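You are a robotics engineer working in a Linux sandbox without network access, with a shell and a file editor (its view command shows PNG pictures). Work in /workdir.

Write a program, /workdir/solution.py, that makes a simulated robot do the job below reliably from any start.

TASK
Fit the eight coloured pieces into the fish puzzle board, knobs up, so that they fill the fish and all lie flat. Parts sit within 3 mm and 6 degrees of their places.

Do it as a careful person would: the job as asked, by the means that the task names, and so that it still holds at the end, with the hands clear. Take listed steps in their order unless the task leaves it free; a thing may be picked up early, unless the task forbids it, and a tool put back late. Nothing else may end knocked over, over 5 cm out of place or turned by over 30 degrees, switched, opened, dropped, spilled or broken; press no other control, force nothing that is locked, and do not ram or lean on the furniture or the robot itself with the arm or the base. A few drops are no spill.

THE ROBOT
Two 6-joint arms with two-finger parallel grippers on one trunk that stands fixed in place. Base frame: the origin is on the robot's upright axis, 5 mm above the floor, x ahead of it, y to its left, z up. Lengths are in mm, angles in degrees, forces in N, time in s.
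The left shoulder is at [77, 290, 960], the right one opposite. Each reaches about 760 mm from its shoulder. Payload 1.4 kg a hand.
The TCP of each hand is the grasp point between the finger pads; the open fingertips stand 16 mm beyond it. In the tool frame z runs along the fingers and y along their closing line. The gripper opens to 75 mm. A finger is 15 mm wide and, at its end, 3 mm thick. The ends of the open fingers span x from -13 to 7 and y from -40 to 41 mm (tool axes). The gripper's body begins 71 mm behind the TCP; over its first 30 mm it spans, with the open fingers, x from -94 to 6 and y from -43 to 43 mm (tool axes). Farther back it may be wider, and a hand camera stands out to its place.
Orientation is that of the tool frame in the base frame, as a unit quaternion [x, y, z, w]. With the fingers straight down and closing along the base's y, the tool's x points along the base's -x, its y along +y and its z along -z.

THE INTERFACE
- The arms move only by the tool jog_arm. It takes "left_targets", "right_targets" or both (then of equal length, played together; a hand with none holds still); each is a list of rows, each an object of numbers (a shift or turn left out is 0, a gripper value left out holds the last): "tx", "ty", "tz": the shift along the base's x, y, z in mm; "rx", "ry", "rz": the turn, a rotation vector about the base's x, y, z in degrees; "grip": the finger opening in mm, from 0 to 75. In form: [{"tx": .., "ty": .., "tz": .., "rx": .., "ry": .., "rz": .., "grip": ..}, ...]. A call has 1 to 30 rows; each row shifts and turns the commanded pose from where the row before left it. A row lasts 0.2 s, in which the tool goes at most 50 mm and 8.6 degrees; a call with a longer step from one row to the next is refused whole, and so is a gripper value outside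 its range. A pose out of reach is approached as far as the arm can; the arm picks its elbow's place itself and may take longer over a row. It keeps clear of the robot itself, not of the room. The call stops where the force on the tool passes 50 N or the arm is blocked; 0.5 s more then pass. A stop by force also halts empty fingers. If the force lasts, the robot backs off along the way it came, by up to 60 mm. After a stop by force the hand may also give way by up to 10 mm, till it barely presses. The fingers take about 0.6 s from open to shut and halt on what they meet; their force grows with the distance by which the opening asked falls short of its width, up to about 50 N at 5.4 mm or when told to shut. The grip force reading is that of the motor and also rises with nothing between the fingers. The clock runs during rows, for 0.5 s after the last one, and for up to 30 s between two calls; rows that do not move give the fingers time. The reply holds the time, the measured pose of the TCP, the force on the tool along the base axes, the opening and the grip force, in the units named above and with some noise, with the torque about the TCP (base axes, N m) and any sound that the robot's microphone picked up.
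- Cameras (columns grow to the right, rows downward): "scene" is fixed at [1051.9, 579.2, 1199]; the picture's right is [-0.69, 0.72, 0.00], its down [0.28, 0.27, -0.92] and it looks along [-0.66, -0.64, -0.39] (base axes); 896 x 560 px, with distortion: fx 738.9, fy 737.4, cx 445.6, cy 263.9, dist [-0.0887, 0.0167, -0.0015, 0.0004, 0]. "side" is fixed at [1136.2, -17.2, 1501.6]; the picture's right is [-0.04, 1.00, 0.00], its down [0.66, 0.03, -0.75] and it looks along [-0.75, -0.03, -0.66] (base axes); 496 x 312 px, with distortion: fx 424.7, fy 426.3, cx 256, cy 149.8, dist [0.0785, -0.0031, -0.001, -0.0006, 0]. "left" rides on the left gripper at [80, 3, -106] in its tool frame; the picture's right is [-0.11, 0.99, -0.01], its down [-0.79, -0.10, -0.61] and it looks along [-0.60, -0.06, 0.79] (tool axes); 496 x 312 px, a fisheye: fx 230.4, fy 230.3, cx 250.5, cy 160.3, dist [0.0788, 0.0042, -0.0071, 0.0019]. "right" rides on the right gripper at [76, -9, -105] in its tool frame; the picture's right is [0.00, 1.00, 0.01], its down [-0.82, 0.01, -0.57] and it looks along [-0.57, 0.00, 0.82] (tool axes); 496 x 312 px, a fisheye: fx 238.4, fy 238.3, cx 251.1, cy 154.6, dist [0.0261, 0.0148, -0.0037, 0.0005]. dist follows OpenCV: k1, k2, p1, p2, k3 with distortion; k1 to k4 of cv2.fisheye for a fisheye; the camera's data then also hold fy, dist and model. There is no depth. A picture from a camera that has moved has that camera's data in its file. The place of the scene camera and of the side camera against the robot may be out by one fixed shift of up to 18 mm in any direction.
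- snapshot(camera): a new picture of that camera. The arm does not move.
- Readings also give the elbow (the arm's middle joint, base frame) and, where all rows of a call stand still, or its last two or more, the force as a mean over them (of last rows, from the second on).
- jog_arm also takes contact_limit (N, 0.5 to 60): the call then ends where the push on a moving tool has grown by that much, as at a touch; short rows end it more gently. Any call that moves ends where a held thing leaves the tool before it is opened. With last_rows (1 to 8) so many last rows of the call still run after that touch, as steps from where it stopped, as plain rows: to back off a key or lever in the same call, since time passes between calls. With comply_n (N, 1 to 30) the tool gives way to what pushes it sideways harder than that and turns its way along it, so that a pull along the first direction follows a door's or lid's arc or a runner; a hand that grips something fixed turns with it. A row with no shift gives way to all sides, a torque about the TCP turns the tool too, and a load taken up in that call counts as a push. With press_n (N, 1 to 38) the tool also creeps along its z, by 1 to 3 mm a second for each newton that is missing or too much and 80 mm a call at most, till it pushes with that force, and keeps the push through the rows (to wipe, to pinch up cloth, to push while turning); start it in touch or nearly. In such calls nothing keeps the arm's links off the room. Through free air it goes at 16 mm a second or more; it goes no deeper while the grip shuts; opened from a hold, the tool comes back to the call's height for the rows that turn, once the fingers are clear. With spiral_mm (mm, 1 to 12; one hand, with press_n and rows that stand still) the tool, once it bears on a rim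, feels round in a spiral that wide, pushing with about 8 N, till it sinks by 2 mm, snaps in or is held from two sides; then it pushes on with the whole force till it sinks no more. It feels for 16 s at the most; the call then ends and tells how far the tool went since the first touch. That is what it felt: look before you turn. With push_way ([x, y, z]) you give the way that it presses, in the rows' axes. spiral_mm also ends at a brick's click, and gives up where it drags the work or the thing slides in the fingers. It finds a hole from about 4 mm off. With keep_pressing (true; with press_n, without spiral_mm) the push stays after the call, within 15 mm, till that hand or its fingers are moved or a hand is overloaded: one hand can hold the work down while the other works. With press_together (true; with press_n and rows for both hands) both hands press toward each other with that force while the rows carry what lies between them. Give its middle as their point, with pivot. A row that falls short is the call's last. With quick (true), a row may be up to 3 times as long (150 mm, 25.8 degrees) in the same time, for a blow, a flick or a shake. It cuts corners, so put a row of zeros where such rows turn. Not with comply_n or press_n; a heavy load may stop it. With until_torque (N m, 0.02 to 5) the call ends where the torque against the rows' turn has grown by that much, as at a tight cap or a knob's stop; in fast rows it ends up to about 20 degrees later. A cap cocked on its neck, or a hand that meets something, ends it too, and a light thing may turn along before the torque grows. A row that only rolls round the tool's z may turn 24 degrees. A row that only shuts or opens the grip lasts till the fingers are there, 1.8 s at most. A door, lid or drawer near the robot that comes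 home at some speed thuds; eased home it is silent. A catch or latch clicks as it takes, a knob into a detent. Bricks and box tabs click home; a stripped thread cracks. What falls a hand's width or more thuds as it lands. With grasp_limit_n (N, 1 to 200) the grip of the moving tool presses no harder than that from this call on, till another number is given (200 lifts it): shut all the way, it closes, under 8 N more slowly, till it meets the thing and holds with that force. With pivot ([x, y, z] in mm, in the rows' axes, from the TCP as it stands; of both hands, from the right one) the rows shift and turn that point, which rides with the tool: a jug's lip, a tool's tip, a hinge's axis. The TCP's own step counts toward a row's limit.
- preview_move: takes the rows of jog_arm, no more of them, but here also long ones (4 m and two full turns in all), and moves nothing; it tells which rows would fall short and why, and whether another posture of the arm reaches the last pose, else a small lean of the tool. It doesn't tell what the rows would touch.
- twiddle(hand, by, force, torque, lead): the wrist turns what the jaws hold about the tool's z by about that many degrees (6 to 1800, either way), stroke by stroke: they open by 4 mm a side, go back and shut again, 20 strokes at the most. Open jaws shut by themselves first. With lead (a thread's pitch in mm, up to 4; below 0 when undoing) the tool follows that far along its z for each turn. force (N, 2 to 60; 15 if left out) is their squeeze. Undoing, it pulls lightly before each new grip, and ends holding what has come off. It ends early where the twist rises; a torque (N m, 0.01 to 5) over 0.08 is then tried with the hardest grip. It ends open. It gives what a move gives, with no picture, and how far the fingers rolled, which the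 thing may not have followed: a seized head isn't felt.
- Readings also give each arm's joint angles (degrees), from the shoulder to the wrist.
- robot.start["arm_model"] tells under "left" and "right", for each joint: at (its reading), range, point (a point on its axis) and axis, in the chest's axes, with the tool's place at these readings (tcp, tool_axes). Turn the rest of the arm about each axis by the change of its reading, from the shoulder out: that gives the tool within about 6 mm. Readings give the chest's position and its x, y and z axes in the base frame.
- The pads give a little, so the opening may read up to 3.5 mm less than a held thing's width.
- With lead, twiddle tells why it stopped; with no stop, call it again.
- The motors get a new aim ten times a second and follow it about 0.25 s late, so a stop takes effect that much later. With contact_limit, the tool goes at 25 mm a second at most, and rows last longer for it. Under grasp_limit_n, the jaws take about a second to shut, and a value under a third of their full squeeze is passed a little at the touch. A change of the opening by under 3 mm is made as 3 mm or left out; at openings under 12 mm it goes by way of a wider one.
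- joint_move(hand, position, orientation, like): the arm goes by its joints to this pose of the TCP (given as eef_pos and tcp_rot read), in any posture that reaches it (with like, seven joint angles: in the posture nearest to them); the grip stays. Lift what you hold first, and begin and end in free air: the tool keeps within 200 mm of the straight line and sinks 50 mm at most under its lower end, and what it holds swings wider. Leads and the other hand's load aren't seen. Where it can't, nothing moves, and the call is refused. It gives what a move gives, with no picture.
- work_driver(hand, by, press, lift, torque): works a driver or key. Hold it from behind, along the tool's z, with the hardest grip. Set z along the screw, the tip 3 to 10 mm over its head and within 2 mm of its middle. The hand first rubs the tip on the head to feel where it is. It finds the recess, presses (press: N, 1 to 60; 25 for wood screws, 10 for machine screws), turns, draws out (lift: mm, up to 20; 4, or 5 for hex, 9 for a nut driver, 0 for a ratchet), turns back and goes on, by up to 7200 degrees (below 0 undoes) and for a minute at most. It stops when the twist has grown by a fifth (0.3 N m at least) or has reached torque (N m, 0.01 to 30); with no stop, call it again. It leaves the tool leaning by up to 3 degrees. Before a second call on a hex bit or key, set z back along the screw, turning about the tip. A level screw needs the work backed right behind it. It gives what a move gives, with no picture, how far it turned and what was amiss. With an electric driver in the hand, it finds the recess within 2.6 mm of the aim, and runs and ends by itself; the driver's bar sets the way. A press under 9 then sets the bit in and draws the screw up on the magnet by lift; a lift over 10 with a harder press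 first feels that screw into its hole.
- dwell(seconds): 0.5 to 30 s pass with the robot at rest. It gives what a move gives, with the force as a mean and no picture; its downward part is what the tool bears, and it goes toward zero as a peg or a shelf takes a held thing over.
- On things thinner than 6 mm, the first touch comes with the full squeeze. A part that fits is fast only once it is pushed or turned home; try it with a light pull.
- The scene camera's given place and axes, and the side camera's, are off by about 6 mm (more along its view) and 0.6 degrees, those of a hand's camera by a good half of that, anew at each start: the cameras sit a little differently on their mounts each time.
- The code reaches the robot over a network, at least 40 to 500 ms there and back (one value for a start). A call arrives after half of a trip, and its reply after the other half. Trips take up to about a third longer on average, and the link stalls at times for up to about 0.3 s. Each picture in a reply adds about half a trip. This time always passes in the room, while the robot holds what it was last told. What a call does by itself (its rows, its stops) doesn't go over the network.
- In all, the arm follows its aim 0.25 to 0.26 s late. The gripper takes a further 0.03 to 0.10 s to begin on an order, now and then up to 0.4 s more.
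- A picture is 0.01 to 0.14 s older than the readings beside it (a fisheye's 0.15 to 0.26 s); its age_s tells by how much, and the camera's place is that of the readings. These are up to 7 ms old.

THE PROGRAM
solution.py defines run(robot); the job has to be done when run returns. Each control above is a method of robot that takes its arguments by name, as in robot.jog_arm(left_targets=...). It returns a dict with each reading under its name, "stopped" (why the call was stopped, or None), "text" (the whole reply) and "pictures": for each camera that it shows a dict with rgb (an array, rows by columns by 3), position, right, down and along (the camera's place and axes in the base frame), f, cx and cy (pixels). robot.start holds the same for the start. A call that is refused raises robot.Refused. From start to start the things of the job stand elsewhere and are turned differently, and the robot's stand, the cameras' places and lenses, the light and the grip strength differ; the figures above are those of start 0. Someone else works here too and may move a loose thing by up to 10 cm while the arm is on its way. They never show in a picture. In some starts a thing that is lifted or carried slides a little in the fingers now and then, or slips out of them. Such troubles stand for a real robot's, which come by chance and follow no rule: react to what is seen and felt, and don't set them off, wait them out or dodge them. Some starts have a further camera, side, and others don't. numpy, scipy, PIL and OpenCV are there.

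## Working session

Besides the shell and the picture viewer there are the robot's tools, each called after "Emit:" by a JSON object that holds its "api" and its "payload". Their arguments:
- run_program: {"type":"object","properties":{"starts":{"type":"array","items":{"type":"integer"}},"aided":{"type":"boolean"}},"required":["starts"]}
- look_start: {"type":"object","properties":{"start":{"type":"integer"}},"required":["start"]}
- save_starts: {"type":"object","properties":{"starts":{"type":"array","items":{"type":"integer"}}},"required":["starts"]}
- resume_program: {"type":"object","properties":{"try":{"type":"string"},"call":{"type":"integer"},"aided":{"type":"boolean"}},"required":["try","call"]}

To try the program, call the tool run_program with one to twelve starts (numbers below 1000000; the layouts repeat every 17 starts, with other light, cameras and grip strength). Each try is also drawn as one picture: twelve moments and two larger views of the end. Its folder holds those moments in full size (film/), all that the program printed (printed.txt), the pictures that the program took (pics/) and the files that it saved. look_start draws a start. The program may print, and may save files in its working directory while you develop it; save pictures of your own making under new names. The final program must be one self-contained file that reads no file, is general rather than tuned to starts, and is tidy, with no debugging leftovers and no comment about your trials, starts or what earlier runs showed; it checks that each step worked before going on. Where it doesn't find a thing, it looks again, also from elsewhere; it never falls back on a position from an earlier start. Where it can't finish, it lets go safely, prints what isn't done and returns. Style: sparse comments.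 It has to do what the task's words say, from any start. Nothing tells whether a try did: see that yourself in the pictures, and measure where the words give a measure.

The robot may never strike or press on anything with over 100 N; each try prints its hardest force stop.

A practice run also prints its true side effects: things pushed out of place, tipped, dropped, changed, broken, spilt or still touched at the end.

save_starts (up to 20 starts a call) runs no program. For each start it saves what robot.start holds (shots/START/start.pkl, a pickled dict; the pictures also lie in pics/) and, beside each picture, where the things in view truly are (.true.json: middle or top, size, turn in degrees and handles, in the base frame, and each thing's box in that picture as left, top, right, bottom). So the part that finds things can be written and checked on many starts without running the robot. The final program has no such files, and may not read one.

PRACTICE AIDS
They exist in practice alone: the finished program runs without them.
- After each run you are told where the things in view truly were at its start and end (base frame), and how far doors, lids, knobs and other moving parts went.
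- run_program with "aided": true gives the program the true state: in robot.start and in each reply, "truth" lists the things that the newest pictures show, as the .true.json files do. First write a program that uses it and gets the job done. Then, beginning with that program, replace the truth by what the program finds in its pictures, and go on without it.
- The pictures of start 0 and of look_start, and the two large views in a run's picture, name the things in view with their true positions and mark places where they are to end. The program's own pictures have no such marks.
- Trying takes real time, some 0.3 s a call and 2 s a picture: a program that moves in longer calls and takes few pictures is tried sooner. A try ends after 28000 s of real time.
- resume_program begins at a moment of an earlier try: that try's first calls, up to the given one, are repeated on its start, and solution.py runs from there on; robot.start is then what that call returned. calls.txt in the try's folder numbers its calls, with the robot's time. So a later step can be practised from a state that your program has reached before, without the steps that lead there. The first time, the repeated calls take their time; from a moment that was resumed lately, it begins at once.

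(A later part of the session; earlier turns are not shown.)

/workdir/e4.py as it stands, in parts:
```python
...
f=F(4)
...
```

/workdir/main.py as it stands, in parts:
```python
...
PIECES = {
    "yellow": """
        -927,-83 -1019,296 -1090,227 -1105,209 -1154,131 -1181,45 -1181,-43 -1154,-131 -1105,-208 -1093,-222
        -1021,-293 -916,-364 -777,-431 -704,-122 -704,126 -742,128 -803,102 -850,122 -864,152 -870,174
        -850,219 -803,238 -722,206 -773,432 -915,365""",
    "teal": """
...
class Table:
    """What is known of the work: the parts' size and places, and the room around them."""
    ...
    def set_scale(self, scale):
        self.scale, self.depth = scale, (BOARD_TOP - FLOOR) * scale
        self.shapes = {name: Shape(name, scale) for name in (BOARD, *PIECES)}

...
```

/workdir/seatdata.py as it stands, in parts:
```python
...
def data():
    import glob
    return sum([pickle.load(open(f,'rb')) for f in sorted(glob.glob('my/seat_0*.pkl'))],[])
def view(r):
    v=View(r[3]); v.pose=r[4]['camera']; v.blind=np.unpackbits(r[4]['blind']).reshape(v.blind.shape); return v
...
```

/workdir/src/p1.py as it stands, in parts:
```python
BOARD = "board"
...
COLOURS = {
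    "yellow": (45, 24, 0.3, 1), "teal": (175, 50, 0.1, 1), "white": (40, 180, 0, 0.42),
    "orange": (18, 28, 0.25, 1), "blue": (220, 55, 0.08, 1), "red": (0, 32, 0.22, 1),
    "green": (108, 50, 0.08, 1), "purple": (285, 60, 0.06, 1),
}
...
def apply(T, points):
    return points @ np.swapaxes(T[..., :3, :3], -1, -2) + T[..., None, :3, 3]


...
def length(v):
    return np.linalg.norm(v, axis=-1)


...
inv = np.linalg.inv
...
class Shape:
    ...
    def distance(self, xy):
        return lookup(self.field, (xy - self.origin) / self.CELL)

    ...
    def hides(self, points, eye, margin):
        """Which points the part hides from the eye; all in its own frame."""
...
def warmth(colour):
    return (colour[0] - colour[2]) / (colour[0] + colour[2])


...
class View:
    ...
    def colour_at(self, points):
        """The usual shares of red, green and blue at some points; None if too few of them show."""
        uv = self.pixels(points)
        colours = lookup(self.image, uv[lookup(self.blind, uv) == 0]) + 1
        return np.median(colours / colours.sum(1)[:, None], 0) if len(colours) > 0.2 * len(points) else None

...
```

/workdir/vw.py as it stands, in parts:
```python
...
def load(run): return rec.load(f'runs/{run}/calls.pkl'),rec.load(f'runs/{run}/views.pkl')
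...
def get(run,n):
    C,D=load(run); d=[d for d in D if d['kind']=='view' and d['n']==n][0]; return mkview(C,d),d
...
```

```bash
cd /workdir && cat src/p4.py
```

```text
NEAR_STATIONS = (320, 60, 0), (310, 240, -5), (310, 430, -5)
FAR_STATIONS = (450, 430, 7), (470, 240, 7), (440, 60, 12)

# Points around the fingers, the gripper's body and the hand camera, in the tool's frame.
GRIPPER = np.array([
    (x, side * y, z) for side in (-1, 1) for x, y, z in [
        (-15, 18, -6), (-32, 22, -22), (-52, 30, -43), (-72, 40, -62), (0, 28, -25), (-10, 46, -55), (-96, 46, -69),
        (-96, 0, -69), (-45, 48, -69), (-96, 46, -140), (-45, 55, -170), (74, 22, -86), (102, 22, -100)]])
PAD = np.array([2.0, 0.0, 7.0])
YAWS, LEANS = np.arange(0, 360, 10), np.array([-10, 0, 8, 15, 21, 26, 31, 36, 41, 45])
HOVER, HIGH, WIDE = 45, 215, 32
WRIST, LOWERING, WHOLE_ARM = [3, 4, 5], [1, 3, 4, 5], [0, 1, 2, 3, 4, 5]
PRESS = np.radians([0, 0.25, 0, 0, 0, 0])
TRIES = 6

# How a piece may have moved in the fingers: its swing, the doubt about its tilt, and how unlikely that is.
SWINGS = (0, 0.25, 0.1), (0, 4, 0.17), (15, 4, 0.22), (-15, 4, 0.22), (30, 4, 0.3), (-30, 4, 0.3)


class Job:
    def __init__(self, robot):
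        self.robot = robot
        self.arms = [Arm(robot, "left"), Arm(robot, "right")]
        self.arm = self.origin = None
        self.table = Table()
        self.failed, self.clearest = {}, {}

    def go_high(self, x, y, lean, yaw=0):
        arm, z = self.arm, self.table.z + HIGH
        arm.drift = np.eye(4)
        arm.follow(arm.route(tool_pose((x, arm.side * y, z), arm.side * yaw, lean), z), grip=None if arm.held else 75)

    def use(self, arm):
        """Only one arm is over the table at a time; the other waits at its side."""
        if self.arm not in (None, arm):
            self.go_high(260, 420, 5, 25)
        self.arm = arm
        if arm:
            arm.settle_aim()

    def survey(self, arm, stations):
        self.use(arm)
        for station in stations:
            with suppress(Trouble):
                self.go_high(*station)
                yield arm.look()

    def views_of(self, arm, centre, count, lowest=125):
        """Looks at a point from above, then from postures that differ as much as can be."""
        self.use(arm)
        arm.drift = np.eye(4)
        draws = np.random.default_rng(0).uniform([-250, -300, lowest, -140, -20], [80, 300, 230, 140, 35], (3000, 5))
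        draws = draws[draws[:, 2] > np.interp(length(draws[:, :2]), [100, 220], [lowest, 205])]
        poses = np.array([tool_pose(np.r_[centre, self.table.z] + d[:3], *d[3:]) for d in draws])
        q, slack = arm.inverse(poses)
        seen = apply(inv(poses @ arm.mount), np.r_[centre, self.table.z][None])[:, 0]
        bearing = seen[:, :2] / length(seen)[:, None]
        good = (slack > 8) & (length((bearing - [0, -0.15]) / [0.4, 0.2]) < 1) & (seen[:, 2] > 0)
        good &= (poses[:, 0, 3] > min(300, centre[0])) & (arm.side * poses[:, 1, 3] > -150) & (abs(q[:, 5]) < 1.5)
        q, poses = q[good] * [2, 2, 1, 1, 1, 0.5], poses[good]
        apart = 1e3 - length((poses @ arm.mount)[:, :2, 3] - centre) - length(seen[good])
        for _ in range(min(count, len(q))):
            chosen = apart.argmax()
            apart = np.minimum(apart, length(q - q[chosen]))
            with suppress(Trouble):
                height = arm.tool()[2, 3] if length(arm.tool()[:2, 3] - centre) < 220 else self.table.z + HIGH
                arm.follow(arm.route(poses[chosen], max(poses[chosen, 2, 3], height)), grip=75)
                yield arm.look()

    def sightings(self, views):
        """The board as each view shows it, in the camera's frame and at nominal size."""
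        table, found = self.table, []
        for view in views:
            place = table.sight_board(view)
            trace('sight', view.arm.hand, None if place is None else place[:3, 3]) #DEV
            if place is not None:
                table.places[BOARD] = level(place, table.z)
                seen = inv(view.pose) @ place
                seen[:3, 3] /= table.scale
                found.append((view, seen))
        return found

    def get_bearings(self):
        """Calibrates the arms on the board, then finds the pieces and the room around them."""
        table = self.table
        for arm in self.arms[::-1]:
            self.use(arm)
        views = [view for arm in self.arms for view in self.survey(arm, NEAR_STATIONS + FAR_STATIONS)]
        sightings = self.sightings(views[::-1])
        if not sightings:
            raise Trouble("the board is not to be seen")
        table.calibrate(self.arms, sightings, [])
        for _ in range(3):
            closer = [view for arm in self.arms[::-1] for view in self.views_of(arm, table.places[BOARD][:2, 3], 6)]
            sightings += self.sightings(closer)
            own_views = [[view for view in views + closer if view.arm is arm] for arm in self.arms]
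            tips = [(own[0], find_fingertips(own)) for own in own_views]
            misfits = table.calibrate(self.arms, sightings, [tip for tip in tips if tip[1] is not None])
            trace('calibrated', table.z, table.scale, table.places[BOARD][:3, 3], misfits) #DEV
            if np.mean(misfits < 12) > 0.7:
                break
            sightings = sightings[-1:]
        for view in views + closer:
            view.pose = view.arm.tool(view.q) @ view.arm.mount
        for name in PIECES:
            self.spot_piece(name, views)
        table.map_room(views + closer)
        keep(kind='state', errors=[a.errors for a in self.arms], scale=table.scale, z=table.z, places=table.places, heights=table.heights) #DEV

    def spot_piece(self, name, views, near=None):
        """Goes through views until one shows the piece clearly; tells whether it was found."""
        table, best = self.table, (0.5 if name == "white" else 0.68, None)
        for view in views:
            matches = [best, table.find_lying(name, view)]
            if near is not None and matches[1][0] < 0.85:
                share, place = table.find_perched(name, view, near)
                matches.append((share - 0.08, place))
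            best = max(matches, key=score)
            if best[0] > 0.8:
                break
        trace('found', name, best[0], None if best[1] is None else (best[1][:3, 3], tilt_of(best[1]))) #DEV
        if best[1] is not None:
            table.places[name] = best[1]
            table.lost.discard(name)
        return best[1] is not None

    def locate(self, name):
        """Looks for a piece around where it was last, then all over the table."""
        if name in self.table.places:
            last = self.table.places[name][:2, 3]
            if self.spot_piece(name, self.views_of(self.arms[int(last[1] < 0)], last, 3, 185), last):
                return
        everywhere = (view for arm in self.arms for view in self.survey(arm, NEAR_STATIONS + FAR_STATIONS))
        if not self.spot_piece(name, everywhere):
            raise Trouble(f"the {name} piece is not to be seen")

    def find_board(self):
        """Looks down on the board, which may have been moved. Returns the view, aligned with it."""
        table, centre = self.table, self.table.places[BOARD][:2, 3]
        for view in self.views_of(self.arms[int(centre[1] < 0)], centre, 6):
            place = table.sight_board(view)
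            if place is not None:
                table.move_board(place)
                view.pose = table.places[BOARD] @ inv(place) @ view.pose
                return view
        raise Trouble("the board is not to be seen")

    def look_closely(self, name):
        """Judges a piece's seat from near by, from other sides as long as it is unclear."""
        table, verdict = self.table, None
        poses = shift(z=20) @ table.home(name) @ self.grasps(name)
        costs = np.array([self.stance_costs(arm, name, poses) + (LEANS / 14) ** 2 for arm in self.arms])
        for _ in range(3):
            hand, yaw, lean = np.unravel_index(costs.argmin(), costs.shape)
            if verdict is None and costs.min() < np.inf:
                costs[hand, np.cos(np.radians(YAWS - YAWS[yaw])) > 0.8] = np.inf
                with suppress(Trouble):
                    self.use(self.arms[hand])
                    self.hover_over(poses[yaw, lean], 75)
                    verdict = table.judge_seat(name, self.observe(BOARD, True))
        return verdict

    def inspect(self):
        """Sees which pieces truly sit in the board."""
        table, view = self.table, self.find_board()
        verdicts = {name: table.judge_seat(name, view) for name in PIECES if name in (*table.seated, *table.lost)}
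        for name, verdict in verdicts.items():
            if verdict != (name in table.seated):
                table.note_seat(name, self.look_closely(name))

    def grasps(self, name):
        """The tool's poses on a knob for all yaws and leans, in the piece's frame."""
        poses = np.array([[tool_pose((0, 0, 0), yaw, lean) for lean in LEANS] for yaw in YAWS])
        points = apply(poses, np.array([PAD, (5.5, 0, 16), (-9, 0, 16)]))
        poses[..., :2, 3] = -points[..., 0, :2]
        poses[..., 2, 3] = self.table.shapes[name].top + 2.5 - points[..., 2].min(-1)
        return poses

    def stance_costs(self, arm, name, poses, fine=False):
        """How awkward it is to work in each of some tool poses; infinite where it can't be done."""
        q, slack = arm.inverse(poses)
        points = apply(poses, GRIPPER)
        cost = (np.maximum(22 - slack, 0) / 7) ** 2 + self.table.overlap(points - [0, 0, 3], name) / 3
        cost += (np.maximum(200 - points[..., 0].min(-1), 0) / 35) ** 2
        # A nearly straight elbow is unsteady.
        cost += (np.maximum(75 - np.degrees(q[..., 2]), 0) / (13 if fine else 35)) ** 2
        return np.where((slack > 8) & (arm.inverse(shift(z=25) @ poses)[1] > 5), cost, np.inf)

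    def plan(self, name):
        """The next leg of a piece's way home, as (arm, grasp, place to put it down or None for home)."""
        table = self.table
        grasps, spots = self.grasps(name), table.free_spots(name)
        turned = (np.arange(len(YAWS))[:, None] + np.arange(len(YAWS))) % len(YAWS)
        options, there, onward = [], [], []
        for arm in self.arms:
            take = self.stance_costs(arm, name, table.places[name] @ grasps) + ((LEANS - 8) / 35) ** 2
            put = self.stance_costs(arm, name, table.home(name) @ grasps, True) + (LEANS / 14) ** 2
            for failed in self.failed.get((name, arm), []):
                take += 4 * (np.trace(grasps[..., :3, :3] @ failed[:3, :3].T, axis1=2, axis2=3) > 2.85)
            best = np.unravel_index((take + put).argmin(), take.shape)
            options.append(((take + put)[best], arm, grasps[best], None))
            if len(spots):
                at_spots = self.stance_costs(arm, name, spots[:, None, None] @ grasps)[:, turned]
                there.append(take + at_spots)
                onward.append((at_spots + put).min((2, 3)))
        for arm, cost in zip(self.arms, there):
            cost = cost + np.min(onward, 0)[..., None, None] + 3
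            spot, turn, *best = np.unravel_index(cost.argmin(), cost.shape)
            options.append((cost.min(), arm, grasps[tuple(best)], spots[spot] @ flat(0, 0, 0, np.radians(YAWS[turn]))))
        cost, *leg = min(options, key=score)
        trace('PLAN', name, cost, leg[0].hand, 'lean', -np.degrees(np.arcsin(leg[1][2, 0])), None if leg[2] is None else leg[2][:2, 3]) #DEV
        if cost == np.inf:
            raise Trouble(f"the {name} piece or its place is out of reach")
        return leg

    def hover_over(self, target, grip=None):
        """Goes to a pose above the target on the lowest way that is clear."""
        arm, table = self.arm, self.table
        arm.drift = np.eye(4)
        points = np.r_[GRIPPER, fingertips(arm.opening)]
        if arm.held:
            points = np.r_[points, apply(arm.in_hand, table.shapes[arm.held].lower[::10])]
        routes = [arm.route(shift(z=HOVER) @ target, table.z + height) for height in (70, 90, 110, 135, 165, 205)]
        risks = [table.overlap(apply(route, points) - [0, 0, 12], arm.held).sum() for route in routes]
        arm.follow(routes[np.argmin(risks + 3 * np.arange(len(routes)))], 25 if arm.held else 40, grip)

    def rise(self, height=HOVER):
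        self.arm.straight(shift(z=height) @ self.arm.tool())

    def carrying(self):
        return self.arm.held and self.arm.opening > 3

    def track_held(self, view):
        """Finds the held piece in the picture again; it may have slid or swung in the fingers."""
        arm, shapes, name = self.arm, self.table.shapes, self.arm.held
        if not self.carrying():
            raise Trouble(f"the {name} piece has slipped out")

        def refine(guess, slide, tilt, penalty):
            _, places, shares = view.fit(shapes, {name: guess}, {name: doubt(slide, slide, tilt, 3 * slide)}, FIXED,
                                         (7, 5, 3, 2, 2) if slide > 1 else (3, 2, 2))
            return shares[name] - penalty, places[name]

        expected = arm.tool() @ arm.in_hand #DEV
        matches = [refine(arm.tool() @ arm.in_hand, 0.2, 0.2, 0)]
        for swing, tilt, penalty in SWINGS:
            swung = arm.tool() @ shift(*PAD) @ pose((0, np.radians(swing), 0)) @ shift(*-PAD) @ arm.in_hand
            guesses = [swung] + [place for _, place in view.search(shapes[name], swung, 10, 30, 1, 3)]
            matches += [refine(guess, 2, tilt, penalty) for guess in guesses]
            share, place = max(matches, key=score)
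            if share > 0.68 or matches[0][0] > 0.55:
                break
        trace('held', name, round(share, 2), np.argmax([m[0] for m in matches]), untwist(inv(expected) @ place) * [1, 1, 1, 57.3, 57.3, 57.3], arm.opening) #DEV
        if share > 0.48:
            arm.in_hand = inv(arm.tool()) @ place

    def observe(self, anchor, afresh=False):
        """Looks at the board or a loose piece and updates where it, the hand and what that holds are."""
        arm, table, view = self.arm, self.table, self.arm.look()

        def match(guess):
            places, doubts = table.group(anchor, guess)
            if arm.held:
                places[arm.held], doubts[arm.held] = arm.tool() @ arm.in_hand, doubt(0.15, 0.15, 0.15, 0.3)
            return view.fit(table.shapes, places, doubts, doubt(3, 3, 0.5, 0.5), (6, 4, 3, 2, 2), arm.held)

        fits = [] if afresh else [match(table.places[anchor])]
        if afresh or any(fits[0][2][name] < self.clearest[name] - 0.08 for name in (anchor, arm.held) if name):
            if arm.held:
                self.track_held(view)
            found = view.search(table.shapes[anchor], table.places[anchor], 15, 4 if anchor == BOARD else 15, 1.3, 3)
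            fits = [match(guess) for guess in [table.places[anchor]] + [place for _, place in found]]
        camera, places, shares = max(fits, key=lambda fit: fit[2][anchor])
        keep(kind='view', hand=arm.hand, camera=camera, places=places, shares=shares, blind=np.packbits(view.blind), held=arm.held, scale=table.scale, tool=camera @ inv(arm.mount)) #DEV
        if shares[anchor] < 0.5:
            trace('lost', anchor, shares) #DEV
            raise Trouble(f"lost sight of the {anchor}" + " piece" * (anchor != BOARD))
        self.clearest = {name: max(share, 0 if afresh else self.clearest[name] - 0.02) for name, share in shares.items()}
        # A mismatch along the table is put down to the parts, one in height or tilt to the arm.
        slide = level(view.pose @ inv(camera) @ places[anchor]) @ inv(level(places[anchor]))
        table.places.update({name: slide @ place for name, place in places.items()})
        arm.drift, view.pose = slide @ camera @ inv(view.pose) @ arm.drift, slide @ camera
        if arm.held:
            arm.in_hand = inv(arm.tool()) @ table.places[arm.held]
        self.sh = shares #DEV
        return view

    def pick(self, name, grasp):
        arm, table = self.arm, self.table
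        self.hover_over(table.places[name] @ grasp, WIDE)
        if not self.observe(name, True).has_colour(name, table.shapes[name], table.places[name]):
            raise Trouble(f"the {name} piece is not where it was")
        arm.straight(shift(z=2) @ table.places[name] @ grasp)
        for step in range(12):
            self.observe(name, step == 0)
            error = difference(table.places[name] @ grasp @ shift(*PAD), arm.tool() @ shift(*PAD))
            closing = arm.tool()[:3, 1]
            across, between = np.cross(closing, error[:3])[2], closing @ error[:3]
            trace('pick', error * [1, 1, 1, 57.3, 57.3, 57.3], round(self.sh[name], 2), arm.drift[2] @ arm.tool()[:, 3] - arm.tool()[2, 3]) #DEV
            if max(abs(across), abs(between) / 1.5, -error[2], error[2] - 0.5) < 1.3 + 0.12 * step:
                break
            low = error[2] > 1.5
            wanted = arm.correction(error, arm.tool()[:3, 3], WRIST if -1.3 < error[2] < 1.8 else LOWERING)
            arm.nudge(wanted, not low, relief=low * (1.0 * (wanted[1] == 0) + 0.1 * step))
        else:
            raise Trouble(f"could not bring the fingers to the {name} knob")
        arm.play([arm.q], 0)
        arm.held, arm.in_hand = name, inv(arm.tool()) @ shift(*-closing * between) @ table.places[name]
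        if not -4.5 < arm.opening - 2 * table.shapes[name].knob_radius < 2:
            self.release()
            raise Trouble(f"the fingers missed the {name} knob")
        self.origin = table.places[name]
        self.track_held(arm.look())
        self.rise()

    def release(self):
        arm = self.arm
        if arm.held:
            self.table.places[arm.held], arm.held = arm.tool() @ arm.in_hand, None
            arm.play([arm.q], 2 * KNOB_RADIUS * self.table.scale + 3)
            arm.grip(WIDE - 6)
        self.rise()

    def put_down(self, spot):
        arm, name = self.arm, self.arm.held
        self.hover_over(spot @ inv(arm.in_hand))
        self.track_held(arm.look())
        arm.straight(shift(z=-2) @ spot @ inv(arm.in_hand), 7)
        self.release()
        self.table.places[name] = spot
        self.observe(name, True)

    def set_aside(self, rank):
        """Puts the held piece down at the easiest free spot, or at the next easiest ones."""
        arm, table = self.arm, self.table
        spots = table.free_spots(arm.held)[:, None] @ np.array([flat(0, 0, 0, yaw) for yaw in np.radians(YAWS)])
        if table.lies_flat(self.origin):
            spots = np.r_[spots, [[self.origin] * len(YAWS)]]
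        cost = self.stance_costs(arm, arm.held, spots @ inv(arm.in_hand))
        cost += length(spots[..., :2, 3] - arm.tool()[:2, 3]) / 200
        if np.isfinite(cost).any(1).sum() <= rank:
            raise Trouble(f"no room to put the {arm.held} piece down")
        spot = cost.min(1).argsort()[rank]
        self.put_down(spots[spot, cost[spot].argmin()])

    def empty_hand(self):
        """Sets a held piece aside or, failing that, on what is below it, and lifts the hand clear."""
        arm, table = self.arm, self.table
        for rank in range(3):
            with suppress(Trouble):
                if self.carrying():
                    self.rise(25)
                    self.set_aside(rank)
        with suppress(Trouble):
            if self.carrying():
                underside = apply(arm.tool() @ arm.in_hand, table.shapes[arm.held].lower)
                self.rise(table.overlap(underside - [0, 0, 2 * HIGH], arm.held) - 2 * HIGH)
        self.release()

    def steer_in(self, offset):
        """Lowers the held piece between its neighbours, then into the recess. False if it stays on an edge."""
        arm, table, name = self.arm, self.table, self.arm.held
        shape, lowest, last_off = table.shapes[name], np.inf, np.inf
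        presses = stalls = drags = 0
        neighbours = [other for other in table.seated if table.gaps(name, table.home(name), [other]).min() < 5]
        arm.straight(shift(z=(shape.top if neighbours else table.depth) + 5) @ table.home(name) @ inv(arm.in_hand), 7)
        for step in range(36):
            self.observe(BOARD, step == 0)
            place = table.places[name]
            heights = table.heights_over_floor(name, place)
            if heights.mean() < (table.depth - 2.3 if heights.max() < table.depth - 0.5 else 1.2):
                return True
            upper = bool(neighbours) and heights.mean() > shape.top - 1.5
            error = difference(offset @ (table.roomiest(name, neighbours) if upper else table.home(name)), place)
            gap = table.gaps(name, inv(offset) @ place, neighbours if upper else [BOARD]).min()
            off = length(error[:2]) + 0.7 * abs(error[5]) * shape.radius
            clear = heights.min() - (shape.top if upper else table.depth)
            if heights.mean() < lowest - 0.6:
                lowest, presses, stalls = heights.mean(), 0, 0
            if stalls > 3 and heights.mean() < lowest + 0.8:
                clear = min(clear, 0)
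            drags, last_off = (drags + 1) * (abs(off - last_off) < 0.25 * off), np.inf
            trace('ins', error * [1, 1, 1, 57.3, 57.3, 57.3], 'gap %.2f clear %.1f sh %.2f %.2f' % (gap, clear, self.sh[BOARD], self.sh[name]), presses, drags) #DEV

            def turns(joints, sink=0.0):
                return arm.correction(np.r_[error[:2], -sink, error[3:]], place[:3, 3], joints)

            if presses > 3 or drags > 4:
                return False
            if clear > 2.5 and length(error[3:5]) > np.radians(1.5 + 0.1 * step):
                arm.nudge(turns(WHOLE_ARM, max(0, clear - 5)))
            elif off < 0.4 + 0.015 * step or (gap > 0.25 and off < 1.5 / (1 + presses)) or clear > 3.5:
                stalls, presses = stalls + 1, presses + (clear < 1)
                if clear >= 1:
                    arm.nudge(turns(LOWERING, np.interp(clear, [1, 2, 5, 10], [1.3, 2, 2.5, 6])))
                elif presses < 3:
                    arm.nudge(PRESS, False, 0.8 + 0.2 * presses)
                else:
                    arm.wiggle(PRESS * presses / 2)
            else:
                touching, last_off = clear < 0.8 or drags > 1, off
                arm.nudge(turns(WRIST), not touching, 1 + 0.15 * drags, touching * (1 + 0.2 * drags))
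        return False

    def insert(self):
        arm, table, name = self.arm, self.table, self.arm.held
        self.hover_over(table.home(name) @ inv(arm.in_hand))
        self.observe(BOARD, True)
        if self.clearest[name] < 0.4 or tilt_of(table.places[name]) > 15:
            raise Trouble(f"the {name} piece hangs askew in the fingers")
        trace('posture', np.degrees(arm.inverse(table.home(name) @ inv(arm.in_hand))[0])) #DEV
        for attempt in range(4):
            if self.steer_in(shift(*0.6 * (attempt > 0) * np.array([np.cos(2.1 * attempt), np.sin(2.1 * attempt)]))):
                break
            self.rise(15)
        else:
            raise Trouble(f"the {name} piece does not go in")
        for step in range(3):
            error = difference(table.home(name), table.places[name])
            trace('in', error * [1, 1, 1, 57.3, 57.3, 57.3]) #DEV
            if length(error[:2]) < 0.6 and abs(error[5]) < np.radians(0.8):
                break
            arm.nudge(arm.correction(error, table.places[name][:3, 3], WRIST), False, 1.1 + 0.3 * step)
            self.observe(BOARD)
        self.release()
        table.note_seat(name, True)
        if not table.judge_seat(name, self.observe(BOARD, True)):
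            table.note_seat(name, self.look_closely(name))

    def fit_piece(self, name):
        if name in self.table.lost:
            self.locate(name)
        for _ in range(4):
            arm, grasp, spot = self.plan(name)
            self.use(arm)
            self.failed.setdefault((name, arm), []).append(grasp)
            self.pick(name, grasp)
            if spot is None:
                return self.insert()
            self.put_down(spot)
            self.failed[name, arm].pop()

    def recover(self, name):
        """Empties the hand after a step has failed, and looks at what a carried piece may have done to the board."""
        table, carried = self.table, self.arm.held
        self.empty_hand()
        if name not in table.seated:
            table.lost.add(name)
        if carried or name in table.seated:
            self.inspect()

    def work(self):
        table, tries = self.table, dict.fromkeys(PIECES, 0)
        self.get_bearings()

        def waiting():
            return [name for name in PIECES if name not in table.seated and tries[name] < TRIES]

        while waiting():
            name = min(waiting(), key=lambda name: 2 * tries[name] // TRIES)
            tries[name] += 1
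            try:
                self.fit_piece(name)
            except Trouble as trouble:
                print(f"Trying again: {trouble}.")
                trace('TROUBLE', trouble) #DEV
                with suppress(Trouble):
                    self.recover(name)
            if not waiting():
                self.inspect()


def run(robot):
    job = Job(robot)
    try:
        job.work()
    except (Trouble, robot.Refused) as trouble:
        print(f"Giving up: {trouble}.")
    with suppress(Trouble, robot.Refused):
        if job.arm.held:
            job.empty_hand()
    with suppress(Trouble, robot.Refused):
        job.use(None)
    missing = [name for name in PIECES if name not in job.table.seated]
    print("Not in the board: " + ", ".join(missing) + "." if missing else "All eight pieces sit flat in the board.")
```

```bash
cd /workdir && cat seatdata.py t35.py t36.py t34.py; cat inj.py; cat build.py; cat ed.py; ls; ls runs 2>/dev/null | head -100
```

```text
# labelled seat views: every empty-hand picture that shows the board
from vw import *
import pickle,sys,os
from multiprocessing import Pool
def tr(C,n): return {('board' if 'board' in x['name'] else x['name'].split()[0]):x for x in C[n][2]['truth'] if 'puzzle' in x['name']}
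def one(run):
    f=f'my/seat_{run}.pkl'
    if os.path.exists(f): return
    C,D=load(run); J=job(run); t=J.table; V={d['n']:d for d in D if d['kind']=='view'}; out=[]
    ns=sorted({int(l[1:l.index(']')]) for l in open(f'runs/{run}/trace.txt') if '] seat ' in l})
    for n in ns:
        T=tr(C,n)
        if 'board' not in T: continue
        floor=T['board']['foot_top_z'][0]+FLOOR*t.scale; B=flat(*T['board']['centre'][:2],0,np.radians(T['board']['yaw'])); lab={}
        for k,x in T.items():
            if k=='board': continue
            s=t.shapes[k]; c=apply(B@s.home,np.r_[(s.corners.max(0)+s.corners.min(0))/2,0][None])[0]
            off=length(c[:2]-x['centre'][:2]); dz=x['centre'][2]-floor-KNOB_TOP*t.scale/2
            lab[k]=(off,dz,x['tilt'])
        if n in V: d=V[n]; far=False
        else:
            v=raw(run,J,n); last=[m for m in V if m<n and BOARD in V[m]['places']]
            if not last: continue
            t.places[BOARD]=V[last[-1]]['places'][BOARD]; t.seated=[k for k in lab if lab[k][0]<3 and lab[k][1]<1.2]
            for k in t.seated: t.places[k]=t.home(k)
            p=t.sight_board(v)
            if p is None: continue
            t.move_board(p); d=dict(n=n,camera=t.places[BOARD]@inv(p)@v.pose,blind=np.packbits(v.blind),places={k:t.places[k] for k in(BOARD,*t.seated)}); far=True
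        out.append((run,n,far,list(C[n][2]['pictures'].values())[0],d,lab,t.scale))
    pickle.dump(out,open(f,'wb'))
def data():
    import glob
    return sum([pickle.load(open(f,'rb')) for f in sorted(glob.glob('my/seat_0*.pkl'))],[])
def view(r):
    v=View(r[3]); v.pose=r[4]['camera']; v.blind=np.unpackbits(r[4]['blind']).reshape(v.blind.shape); return v
if __name__=='__main__':
    with Pool(2) as p: p.map(one,[r for r in runs(*sys.argv[1:]) if r not in('019_start2','020_start28')],1)
    R=data(); print(len(R)); seen={}
    for r in R:
        for k,(off,dz,ti) in r[5].items():
            if off<25 and (dz>1.2 or off>3): seen.setdefault((r[0],k,round(off,1),round(dz,1),ti),[]).append(r[1])
    for k,v in seen.items(): print(*k,v)
from seatdata import *
def feats(r):
    global T
    if 'T' not in globals() or T.scale!=r[6]: T=Table(); T.set_scale(r[6])
    t=T; v=view(r); out=[]
    for name,(off,dz,ti) in r[5].items():
        t.places=dict(r[4]['places']); t.seated=[k for k in t.places if k!=BOARD]; home=t.home(name); s=t.shapes[name]
        places,doubts=t.group(BOARD,t.places[BOARD]); places[name],doubts[name]=home,doubt(1,.001,.001,1.5)
        cam,P,sh=v.fit(t.shapes,places,doubts,doubt(1,1,.2,.2),(4,3,3,3),tolerance=1.7)
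        own=v.visible_edges(t.shapes,{k:inv(cam)@p for k,p in P.items()},name)[0]; vis=(own[:,2]>1).sum()/len(s.upper)
        o=inv(home)@P[name]; los=home[:3,3]-cam[:3,3]
        cover=any(x[1]>3 for k,x in r[5].items() if k!=name and x[0]>25)
        out.append((r[0].replace('_start','_'),r[1],name,r[2],off,dz,cover,sh[name],vis,length(o[:2,3]),np.degrees(yaw_of(o)),v.has_colour(name,s,home),length(los),np.degrees(np.arccos(-los[2]/length(los)))))
    return out
if __name__=='__main__':
    with Pool(2) as p: F=sum(p.map(feats,data(),20),[])
    pickle.dump(F,open('my/feat.pkl','wb'))
import pickle,numpy as np
np.set_printoptions(suppress=True,precision=2,linewidth=200)
F=pickle.load(open('my/feat.pkl','rb')); X=np.array([f[3:] for f in F],float)
far,off,dz,cover,sh,vis,xy,yaw,col,dist,ang=X.T
pos=(off<3)&(dz<1.2)&(cover==0); neg=(off<25)&(dz>1.2); emp=off>25
for k,m in ('pos',pos),('raised',neg),('empty',emp):
  for kk,mm in ('vis>.6 near',(vis>.6)&(dist<230)),('vis>.6 far',(vis>.6)&(dist>=230)),('vis .35-.6',(vis<=.6)&(vis>.35)):
    x=m&mm
    if x.any(): print(k,kk,x.sum(),'share',np.percentile(sh[x],[0,1,5,50,95,100]),'xy',np.percentile(xy[x],[50,95,100]),'yaw',np.percentile(abs(yaw[x]),[95,100]),'col',col[x].mean().round(2))
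for i in np.flatnonzero((vis>.35)&((pos&((sh<.78)|(col==0)|(xy>2)))|(neg&(sh>.68))|(emp&(col==1)&(sh>.6)))): print(*F[i][:3],X[i])
from seatdata import *
R={(r[0].replace('_start','_'),r[1]):r for r in data()}; ims=[]
for a in sys.argv[1:]:
    run,n,name=a.split(':'); r=R[run,int(n)]; v=view(r); s=Shape(name,r[6]); H=r[4]['places'][BOARD]@s.home
    uv=v.pixels(apply(H,s.upper)); c=(uv.max(0)+uv.min(0))/2; k=260/np.ptp(uv,axis=0).max()
    im=cv2.warpAffine(v.rgb,np.array([[k,0,175-k*c[0]],[0,k,175-k*c[1]]]),(350,350),flags=cv2.INTER_CUBIC)
    im=(255*(im/255)**.75).astype(np.uint8)
    for p in uv[::2]: cv2.circle(im,np.rint(((p-c)*k+175)*16).astype(int),10,(255,255,255),-1,cv2.LINE_AA,4)
    cv2.putText(im,'%s dz%.0f'%(a,r[5][name][1]),(5,18),0,.55,(255,255,0),1); ims.append(im)
while len(ims)%4: ims.append(ims[0]*0)
cv2.imwrite('my/c.png',np.vstack([np.hstack(ims[i:i+4]) for i in range(0,len(ims),4)])[...,::-1])
import numpy as np
def inject(G):
    Job=G['Job']; globals().update({k:G[k] for k in ('shift','flat','inv','BOARD','PIECES')})
    init,insert,pick=Job.__init__,Job.insert,Job.pick
    def __init__(s,robot):
        init(s,robot); s.rng=np.random.default_rng(int(abs(robot.start['left_eef_pos'][0]*1000+robot.start['right_eef_pos'][1]*10)))
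        s.faults=dict(zip(PIECES,s.rng.permutation(['rim','rim','rim','lift','board',None,None,None])))
    def drop(s):
        a=s.arm; a.grip(22); a.grip(0)
    def pick2(s,name,grasp):
        pick(s,name,grasp)
        if s.faults[name]=='lift': s.faults[name]=None; G['trace']('INJECT lift',name); drop(s)
    class Stop(Exception): pass
    def insert2(s):
        arm,table,name=s.arm,s.table,s.arm.held; f=s.faults[name]; s.faults[name]=None
        if f=='board':
            s.hover_over(shift(*s.rng.uniform(-40,40,2))@table.home(name)@inv(arm.in_hand)); G['trace']('INJECT board',name); drop(s)
        if f!='rim': return insert(s)
        s.hover_over(table.home(name)@inv(arm.in_hand)); s.observe(BOARD,True)
        a=s.rng.uniform(0,7); r=s.rng.uniform(1.5,4)
        nudge=arm.nudge
        def n2(wanted,free=True,boost=1.,relief=0.):
            if wanted is G["PRESS"] and boost>1.1: raise Stop
            nudge(wanted,free,boost,relief)
        arm.nudge=n2
        try: s.steer_in(shift(r*np.cos(a),r*np.sin(a)))
        except Stop: pass
        finally: del arm.nudge
        G['trace']('INJECT rim',name,r)
        s.release(); table.note_seat(name,True)
        if not table.judge_seat(name,s.observe(BOARD,True)): table.note_seat(name,s.look_closely(name))
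    Job.__init__,Job.insert,Job.pick=__init__,insert2,pick2
import sys,glob,re
src=''.join(open(f).read() for f in sorted(glob.glob('/workdir/src/p*.py')))
open('/workdir/main.py','w').write(src)
if len(sys.argv)>1 and sys.argv[1]=='final':
    open('/workdir/solution.py','w').write(''.join(l for l in src.splitlines(True) if '#DEV' not in l))
elif len(sys.argv)>1 and sys.argv[1]=='dev':
    open('/workdir/solution.py','w').write(src+'''
import sys; sys.path.append('/workdir')
import rec
run=rec.wrap(run,globals())
''')
elif len(sys.argv)>1 and sys.argv[1]=='inj':
    open('/workdir/solution.py','w').write(src+'''
import sys; sys.path.append('/workdir')
import rec,inj
inj.inject(globals())
run=rec.wrap(run,globals())
''')
class F:
    def __init__(s,n): s.f=f'/workdir/src/p{n}.py'; s.p=open(s.f).read()
    def rep(s,a,b):
        assert s.p.count(a)==1,(s.p.count(a),a); s.p=s.p.replace(a,b); open(s.f,'w').write(s.p)
    def cut(s,a,b,new):
        i=s.p.index(a); j=s.p.index(b,i) if b else len(s.p); s.p=s.p[:i]+new+s.p[j:]; open(s.f,'w').write(s.p)
__pycache__
asm.pkl
ba.py
ba2.pkl
ba_asm.py
ba_init.py
ba_lib.py
ba_show.py
ba_split.py
build.py
cal.pkl
cam.py
cl.py
dev.py
e1.py
e2.py
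e3.py
e4.py
e5.py
ed.py
init_model.py
inj.py
kfit.py
kin.py
main.py
mk_outline.py
model0.pkl
my
nud.py
outline_board.txt
outline_pieces.txt
outline_recess.txt
pics
pl.py
rec.py
rep.py
res.pkl
runs
seatdata.py
shots
show.py
smoke.py
solution.py
src
src_v1
src_v2
src_v3
start0
sum.py
t1.py
t10.py
t11.py
t12.py
t13.py
t14.py
t15.py
t16.py
t17.py
t18.py
t19.py
t2.py
t20.py
t21.py
t22.py
t23.py
t24.py
t25.py
t26.py
t27.py
t28.py
t29.py
t3.py
t30.py
t31.py
t32.py
t33.py
t34.py
t35.py
t36.py
t4.py
t5.py
t6.py
t7.py
t8.py
t9.py
tr.sh
vw.py
002_start1
003_start2
005_start13
006_start19
006_start30
006_start47
006_start8
007_start0
007_start8
008_start8
009_start8
010_start8
011_start0
012_start0
012_start1
012_start15
012_start16
012_start27
012_start4
013_start0
013_start4
014_start0
014_start4
015_start0
016_start4
017_start0
017_start1
017_start3
017_start4
018_start0
018_start1
018_start4
019_start15
019_start16
019_start2
020_start10
020_start2
020_start28
020_start5
020_start6
020_start7
020_start8
020_start9
021_start6
022_start9
023_start9
024_start5
025_start11
025_start12
025_start13
025_start14
025_start3
025_start5
026_start5
027_start11
027_start12
027_start14
027_start9
```

```bash
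cd /workdir && ls my/seat_* && cat vw.py && cat > t37.py <<'E'
from seatdata import *
def feats(r):
    global T
    if 'T' not in globals() or T.scale!=r[6]: T=Table(); T.set_scale(r[6])
    t=T; v=view(r); out=[]
    t.places=dict(r[4]['places']); B=t.shapes[BOARD]
    g=np.mgrid[-135:136:6,-90:91:6].reshape(2,-1).T; g=g[B.distance(g)<-5]; g=np.c_[g,np.full(len(g),B.top)]
    bc=v.colour_at(apply(t.places[BOARD],g))
    for name,(off,dz,ti) in r[5].items():
        home=t.home(name); s=t.shapes[name]
        shown = s.face[~s.hides(s.face, (inv(home) @ v.pose)[:3, 3], 0)]
        c=v.colour_at(apply(home,shown)); k=v.colour_at(apply(home,s.knob))
        if c is None: continue
        cover=any(x[1]>3 for kk,x in r[5].items() if kk!=name and x[0]>25)
        out.append((r[0],r[1],name,off,dz,cover,c,k,bc))
    return out
if __name__=='__main__':
    with Pool(2) as p: F=sum(p.map(feats,data(),20),[])
    pickle.dump(F,open('my/col.pkl','wb'))
    np.set_printoptions(suppress=True,precision=2,linewidth=200)
    hsv=lambda c: cv2.cvtColor(np.array(c,np.float32)[None],cv2.COLOR_RGB2HSV)[0]
    for name in PIECES:
        for lab,sel in ('pos',lambda f:f[3]<3 and f[4]<1.2 and not f[5]),('emp',lambda f:f[3]>25 and not f[5]):
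            X=[f for f in F if f[2]==name and sel(f)]
            if not X: continue
            h=hsv([f[6] for f in X]); u=COLOURS[name][0]; hh=(h[:,0]-u+180)%360-180+u
            d=[length(f[6]-f[7]) for f in X if f[7] is not None]
            db=[length(f[6]-f[8]) for f in X if f[8] is not None]
            print(name,lab,len(X),'hue',np.percentile(hh,[0,2,50,98,100]),'sat',np.percentile(h[:,1],[0,2,50,98,100]),'knobdiff',np.percentile(d,[0,2,50,98,100]),'boarddiff',np.percentile(db,[0,2,50,98,100]))
E
time python t37.py
```

```text
my/seat_020_start10.pkl
my/seat_020_start2.pkl
my/seat_020_start5.pkl
my/seat_020_start6.pkl
my/seat_020_start7.pkl
my/seat_020_start8.pkl
my/seat_020_start9.pkl
my/seat_025_start11.pkl
my/seat_025_start12.pkl
my/seat_025_start13.pkl
my/seat_025_start14.pkl
my/seat_025_start3.pkl
my/seat_025_start5.pkl
my/seat_027_start11.pkl
my/seat_027_start12.pkl
my/seat_027_start14.pkl
my/seat_027_start9.pkl
# helpers to rebuild views from recorded runs
import rec,glob,functools,main
from main import *
main.trace=lambda *a:None; main.keep=lambda **k:None
@functools.lru_cache(2)
def load(run): return rec.load(f'runs/{run}/calls.pkl'),rec.load(f'runs/{run}/views.pkl')
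def runs(*pre): return [d[5:] for p in pre for d in sorted(glob.glob(f'runs/{p}*'),key=lambda s:int(s.split('start')[1]))]
def mkview(C,d):
    v=View(list(C[d['n']][2]['pictures'].values())[0]); v.pose=d['camera']; v.blind=np.unpackbits(d['blind']).reshape(v.blind.shape); return v
def get(run,n):
    C,D=load(run); d=[d for d in D if d['kind']=='view' and d['n']==n][0]; return mkview(C,d),d
def job(run):
    import types
    C,D=load(run); J=Job(types.SimpleNamespace(start=C[0][2])); st=[d for d in D if d['kind']=='state'][0]
    for a,e in zip(J.arms,st['errors']): a.set_errors(e)
    t=J.table; t.set_scale(st['scale']); t.z=st['z']; t.places=dict(st['places']); t.heights=st['heights']; return J
def raw(run,J,n):
    "view as Arm.look would give with no drift"
    import types
    C,D=load(run); h=C[n][1]['camera']; a=J.arms[h=='right']; m=n
    while C[m][0]=='snapshot' or isinstance(C[m][2],str): m-=1
    a.read(C[m][2]); a.drift=np.eye(4); a.robot=types.SimpleNamespace(snapshot=lambda camera:C[n][2]); J.arm=a; return a.look()
yellow pos 240 hue [25.7  30.69 38.37 50.23 51.35] sat [0.33 0.4  0.62 0.81 0.84] knobdiff [0.   0.01 0.08 0.14 0.15] boarddiff [0.02 0.03 0.07 0.13 0.15]
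teal pos 243 hue [141.94 146.75 175.81 191.49 195.86] sat [0.09 0.2  0.47 0.61 0.62] knobdiff [0.12 0.15 0.25 0.35 0.35] boarddiff [0.2  0.21 0.34 0.44 0.46]
teal emp 31 hue [25.1  25.17 38.4  53.45 54.49] sat [0.29 0.29 0.42 0.47 0.47] knobdiff [0.   0.   0.   0.12 0.12] boarddiff [0.05 0.05 0.11 0.14 0.14]
white pos 211 hue [19.67 20.42 34.87 91.1  91.86] sat [0.05 0.08 0.21 0.29 0.31] knobdiff [0.06 0.06 0.08 0.1  0.12] boarddiff [0.08 0.09 0.17 0.22 0.23]
white emp 52 hue [24.13 24.4  38.87 56.12 57.18] sat [0.25 0.25 0.4  0.46 0.49] knobdiff [0.   0.   0.   0.05 0.09] boarddiff [0.04 0.04 0.11 0.15 0.16]
orange pos 212 hue [ 8.12 10.74 19.05 27.9  28.83] sat [0.37 0.44 0.64 0.87 0.89] knobdiff [0.02 0.06 0.13 0.23 0.23] boarddiff [0.   0.01 0.06 0.14 0.18]
orange emp 77 hue [24.92 24.99 39.15 56.34 58.53] sat [0.24 0.24 0.39 0.46 0.46] knobdiff [0.   0.   0.   0.08 0.12] boarddiff [0.04 0.05 0.12 0.15 0.16]
blue pos 181 hue [206.89 207.04 215.23 235.38 241.75] sat [0.19 0.23 0.45 0.63 0.66] knobdiff [0.16 0.2  0.27 0.37 0.4 ] boarddiff [0.25 0.26 0.35 0.46 0.48]
blue emp 101 hue [ 40.1   40.13 385.75 399.6  399.83] sat [0.24 0.25 0.38 0.46 0.48] knobdiff [0.   0.   0.01 0.13 0.15] boarddiff [0.03 0.04 0.12 0.15 0.16]
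red pos 120 hue [-7.43 -6.81  0.81 13.37 14.43] sat [0.27 0.27 0.52 0.72 0.78] knobdiff [0.06 0.06 0.13 0.21 0.22] boarddiff [0.03 0.05 0.09 0.16 0.16]
red emp 115 hue [23.32 23.56 37.69 54.72 55.71] sat [0.24 0.27 0.42 0.53 0.59] knobdiff [0.   0.   0.01 0.16 0.22] boarddiff [0.   0.01 0.11 0.15 0.16]
green pos 122 hue [ 70.13  84.05  93.59 119.87 129.91] sat [0.14 0.16 0.41 0.53 0.53] knobdiff [0.07 0.09 0.14 0.18 0.18] boarddiff [0.13 0.16 0.22 0.3  0.31]
green emp 158 hue [19.69 23.47 36.1  51.66 52.24] sat [0.31 0.31 0.45 0.53 0.54] knobdiff [0.   0.   0.02 0.16 0.19] boarddiff [0.   0.03 0.09 0.14 0.14]
purple pos 93 hue [247.18 248.06 282.05 295.33 297.78] sat [0.16 0.2  0.33 0.46 0.47] knobdiff [0.13 0.14 0.18 0.24 0.25] boarddiff [0.16 0.19 0.25 0.32 0.34]
purple emp 161 hue [381.6  383.79 397.54 412.69 413.13] sat [0.29 0.31 0.46 0.56 0.58] knobdiff [0.   0.   0.01 0.12 0.12] boarddiff [0.03 0.03 0.09 0.13 0.14]
real	0m4.934s
user	0m8.025s
sys	0m0.532s
```

```bash
cd /workdir && cat > t38.py <<'E'
from seatdata import *
np.set_printoptions(suppress=True,precision=2,linewidth=200)
F=pickle.load(open('my/col.pkl','rb')); G={(f[0],f[1],f[2]):f for f in pickle.load(open('my/feat.pkl','rb'))}
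for name in PIECES:
    for lab,sel in ('pos',lambda f:f[3]<3 and f[4]<1.2 and not f[5]),('emp',lambda f:f[3]>25 and not f[5]):
        X=[f for f in F if f[2]==name and sel(f) and f[7] is not None and G.get((f[0].replace('_start','_'),f[1],f[2]),[0]*9)[8]>.6]
        if not X: continue
        d=np.array([length(f[6]-f[7]) for f in X]); w=np.array([warmth(f[6])-warmth(f[7]) for f in X])
        print(name,lab,len(X),'knobdiff',np.percentile(d,[0,2,10,50,90,98,100]),'warm',np.percentile(w,[0,2,10,50,90,98,100]))
        if name=='yellow': print([(X[i][0],X[i][1],round(d[i],3)) for i in np.argsort(d)[:12]])
        if lab=='emp' and name in('red',): print([(X[i][0],X[i][1],round(d[i],3)) for i in np.argsort(-d)[:6]])
E
python t38.py
```

```text
yellow pos 192 knobdiff [0.   0.01 0.02 0.08 0.12 0.14 0.15] warm [-0.03 -0.02  0.03  0.19  0.28  0.33  0.35]
[('027_start11', 660, np.float32(0.005)), ('020_start5', 277, np.float32(0.005)), ('027_start11', 841, np.float32(0.005)), ('027_start11', 872, np.float32(0.006)), ('027_start11', 720, np.float32(0.007)), ('025_start11', 311, np.float32(0.007)), ('025_start12', 550, np.float32(0.008)), ('025_start11', 542, np.float32(0.013)), ('025_start11', 449, np.float32(0.013)), ('025_start5', 697, np.float32(0.013)), ('020_start5', 532, np.float32(0.014)), ('025_start5', 639, np.float32(0.014))]
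teal pos 209 knobdiff [0.12 0.15 0.18 0.25 0.3  0.35 0.35] warm [-0.77 -0.75 -0.68 -0.51 -0.37 -0.31 -0.25]
teal emp 25 knobdiff [0.   0.   0.   0.   0.09 0.12 0.12] warm [-0.21 -0.2  -0.17 -0.01  0.    0.01  0.01]
white pos 177 knobdiff [0.06 0.06 0.06 0.08 0.1  0.1  0.11] warm [-0.24 -0.22 -0.21 -0.17 -0.13 -0.13 -0.12]
white emp 47 knobdiff [0.   0.   0.   0.   0.02 0.05 0.09] warm [-0.21 -0.06 -0.03 -0.    0.01  0.01  0.05]
orange pos 175 knobdiff [0.02 0.07 0.09 0.13 0.18 0.23 0.23] warm [-0.01  0.06  0.12  0.21  0.32  0.41  0.44]
orange emp 56 knobdiff [0.   0.   0.   0.   0.01 0.09 0.12] warm [-0.25 -0.19 -0.01  0.    0.01  0.01  0.02]
blue pos 133 knobdiff [0.16 0.21 0.23 0.28 0.32 0.37 0.4 ] warm [-0.82 -0.75 -0.66 -0.58 -0.48 -0.44 -0.33]
blue emp 65 knobdiff [0.   0.   0.   0.01 0.12 0.14 0.15] warm [-0.28 -0.27 -0.22 -0.02  0.    0.01  0.02]
red pos 77 knobdiff [0.06 0.06 0.07 0.12 0.19 0.21 0.22] warm [-0.05 -0.05 -0.02  0.11  0.22  0.26  0.31]
red emp 74 knobdiff [0.   0.   0.   0.01 0.11 0.18 0.22] warm [-0.27 -0.25 -0.21 -0.01  0.    0.27  0.42]
[('027_start9', 121, np.float32(0.219)), ('020_start9', 117, np.float32(0.218)), ('027_start12', 168, np.float32(0.138)), ('025_start14', 150, np.float32(0.126)), ('027_start12', 280, np.float32(0.121)), ('027_start9', 187, np.float32(0.116))]
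green pos 98 knobdiff [0.07 0.09 0.11 0.14 0.16 0.18 0.18] warm [-0.27 -0.26 -0.24 -0.17 -0.08 -0.07 -0.07]
green emp 108 knobdiff [0.   0.   0.   0.01 0.11 0.16 0.19] warm [-0.27 -0.24 -0.2  -0.01  0.    0.05  0.37]
purple pos 76 knobdiff [0.13 0.14 0.14 0.18 0.22 0.24 0.25] warm [-0.44 -0.41 -0.39 -0.33 -0.27 -0.26 -0.26]
purple emp 125 knobdiff [0.   0.   0.   0.01 0.1  0.12 0.12] warm [-0.25 -0.21 -0.17 -0.01  0.01  0.03  0.2 ]
```

```bash
cd /workdir && python t34.py 027_11:660:yellow 020_5:277:yellow 025_12:550:yellow 025_5:697:yellow 027_9:121:red 027_12:168:red 025_14:150:orange 025_11:311:yellow
```

```text
(no output)
```

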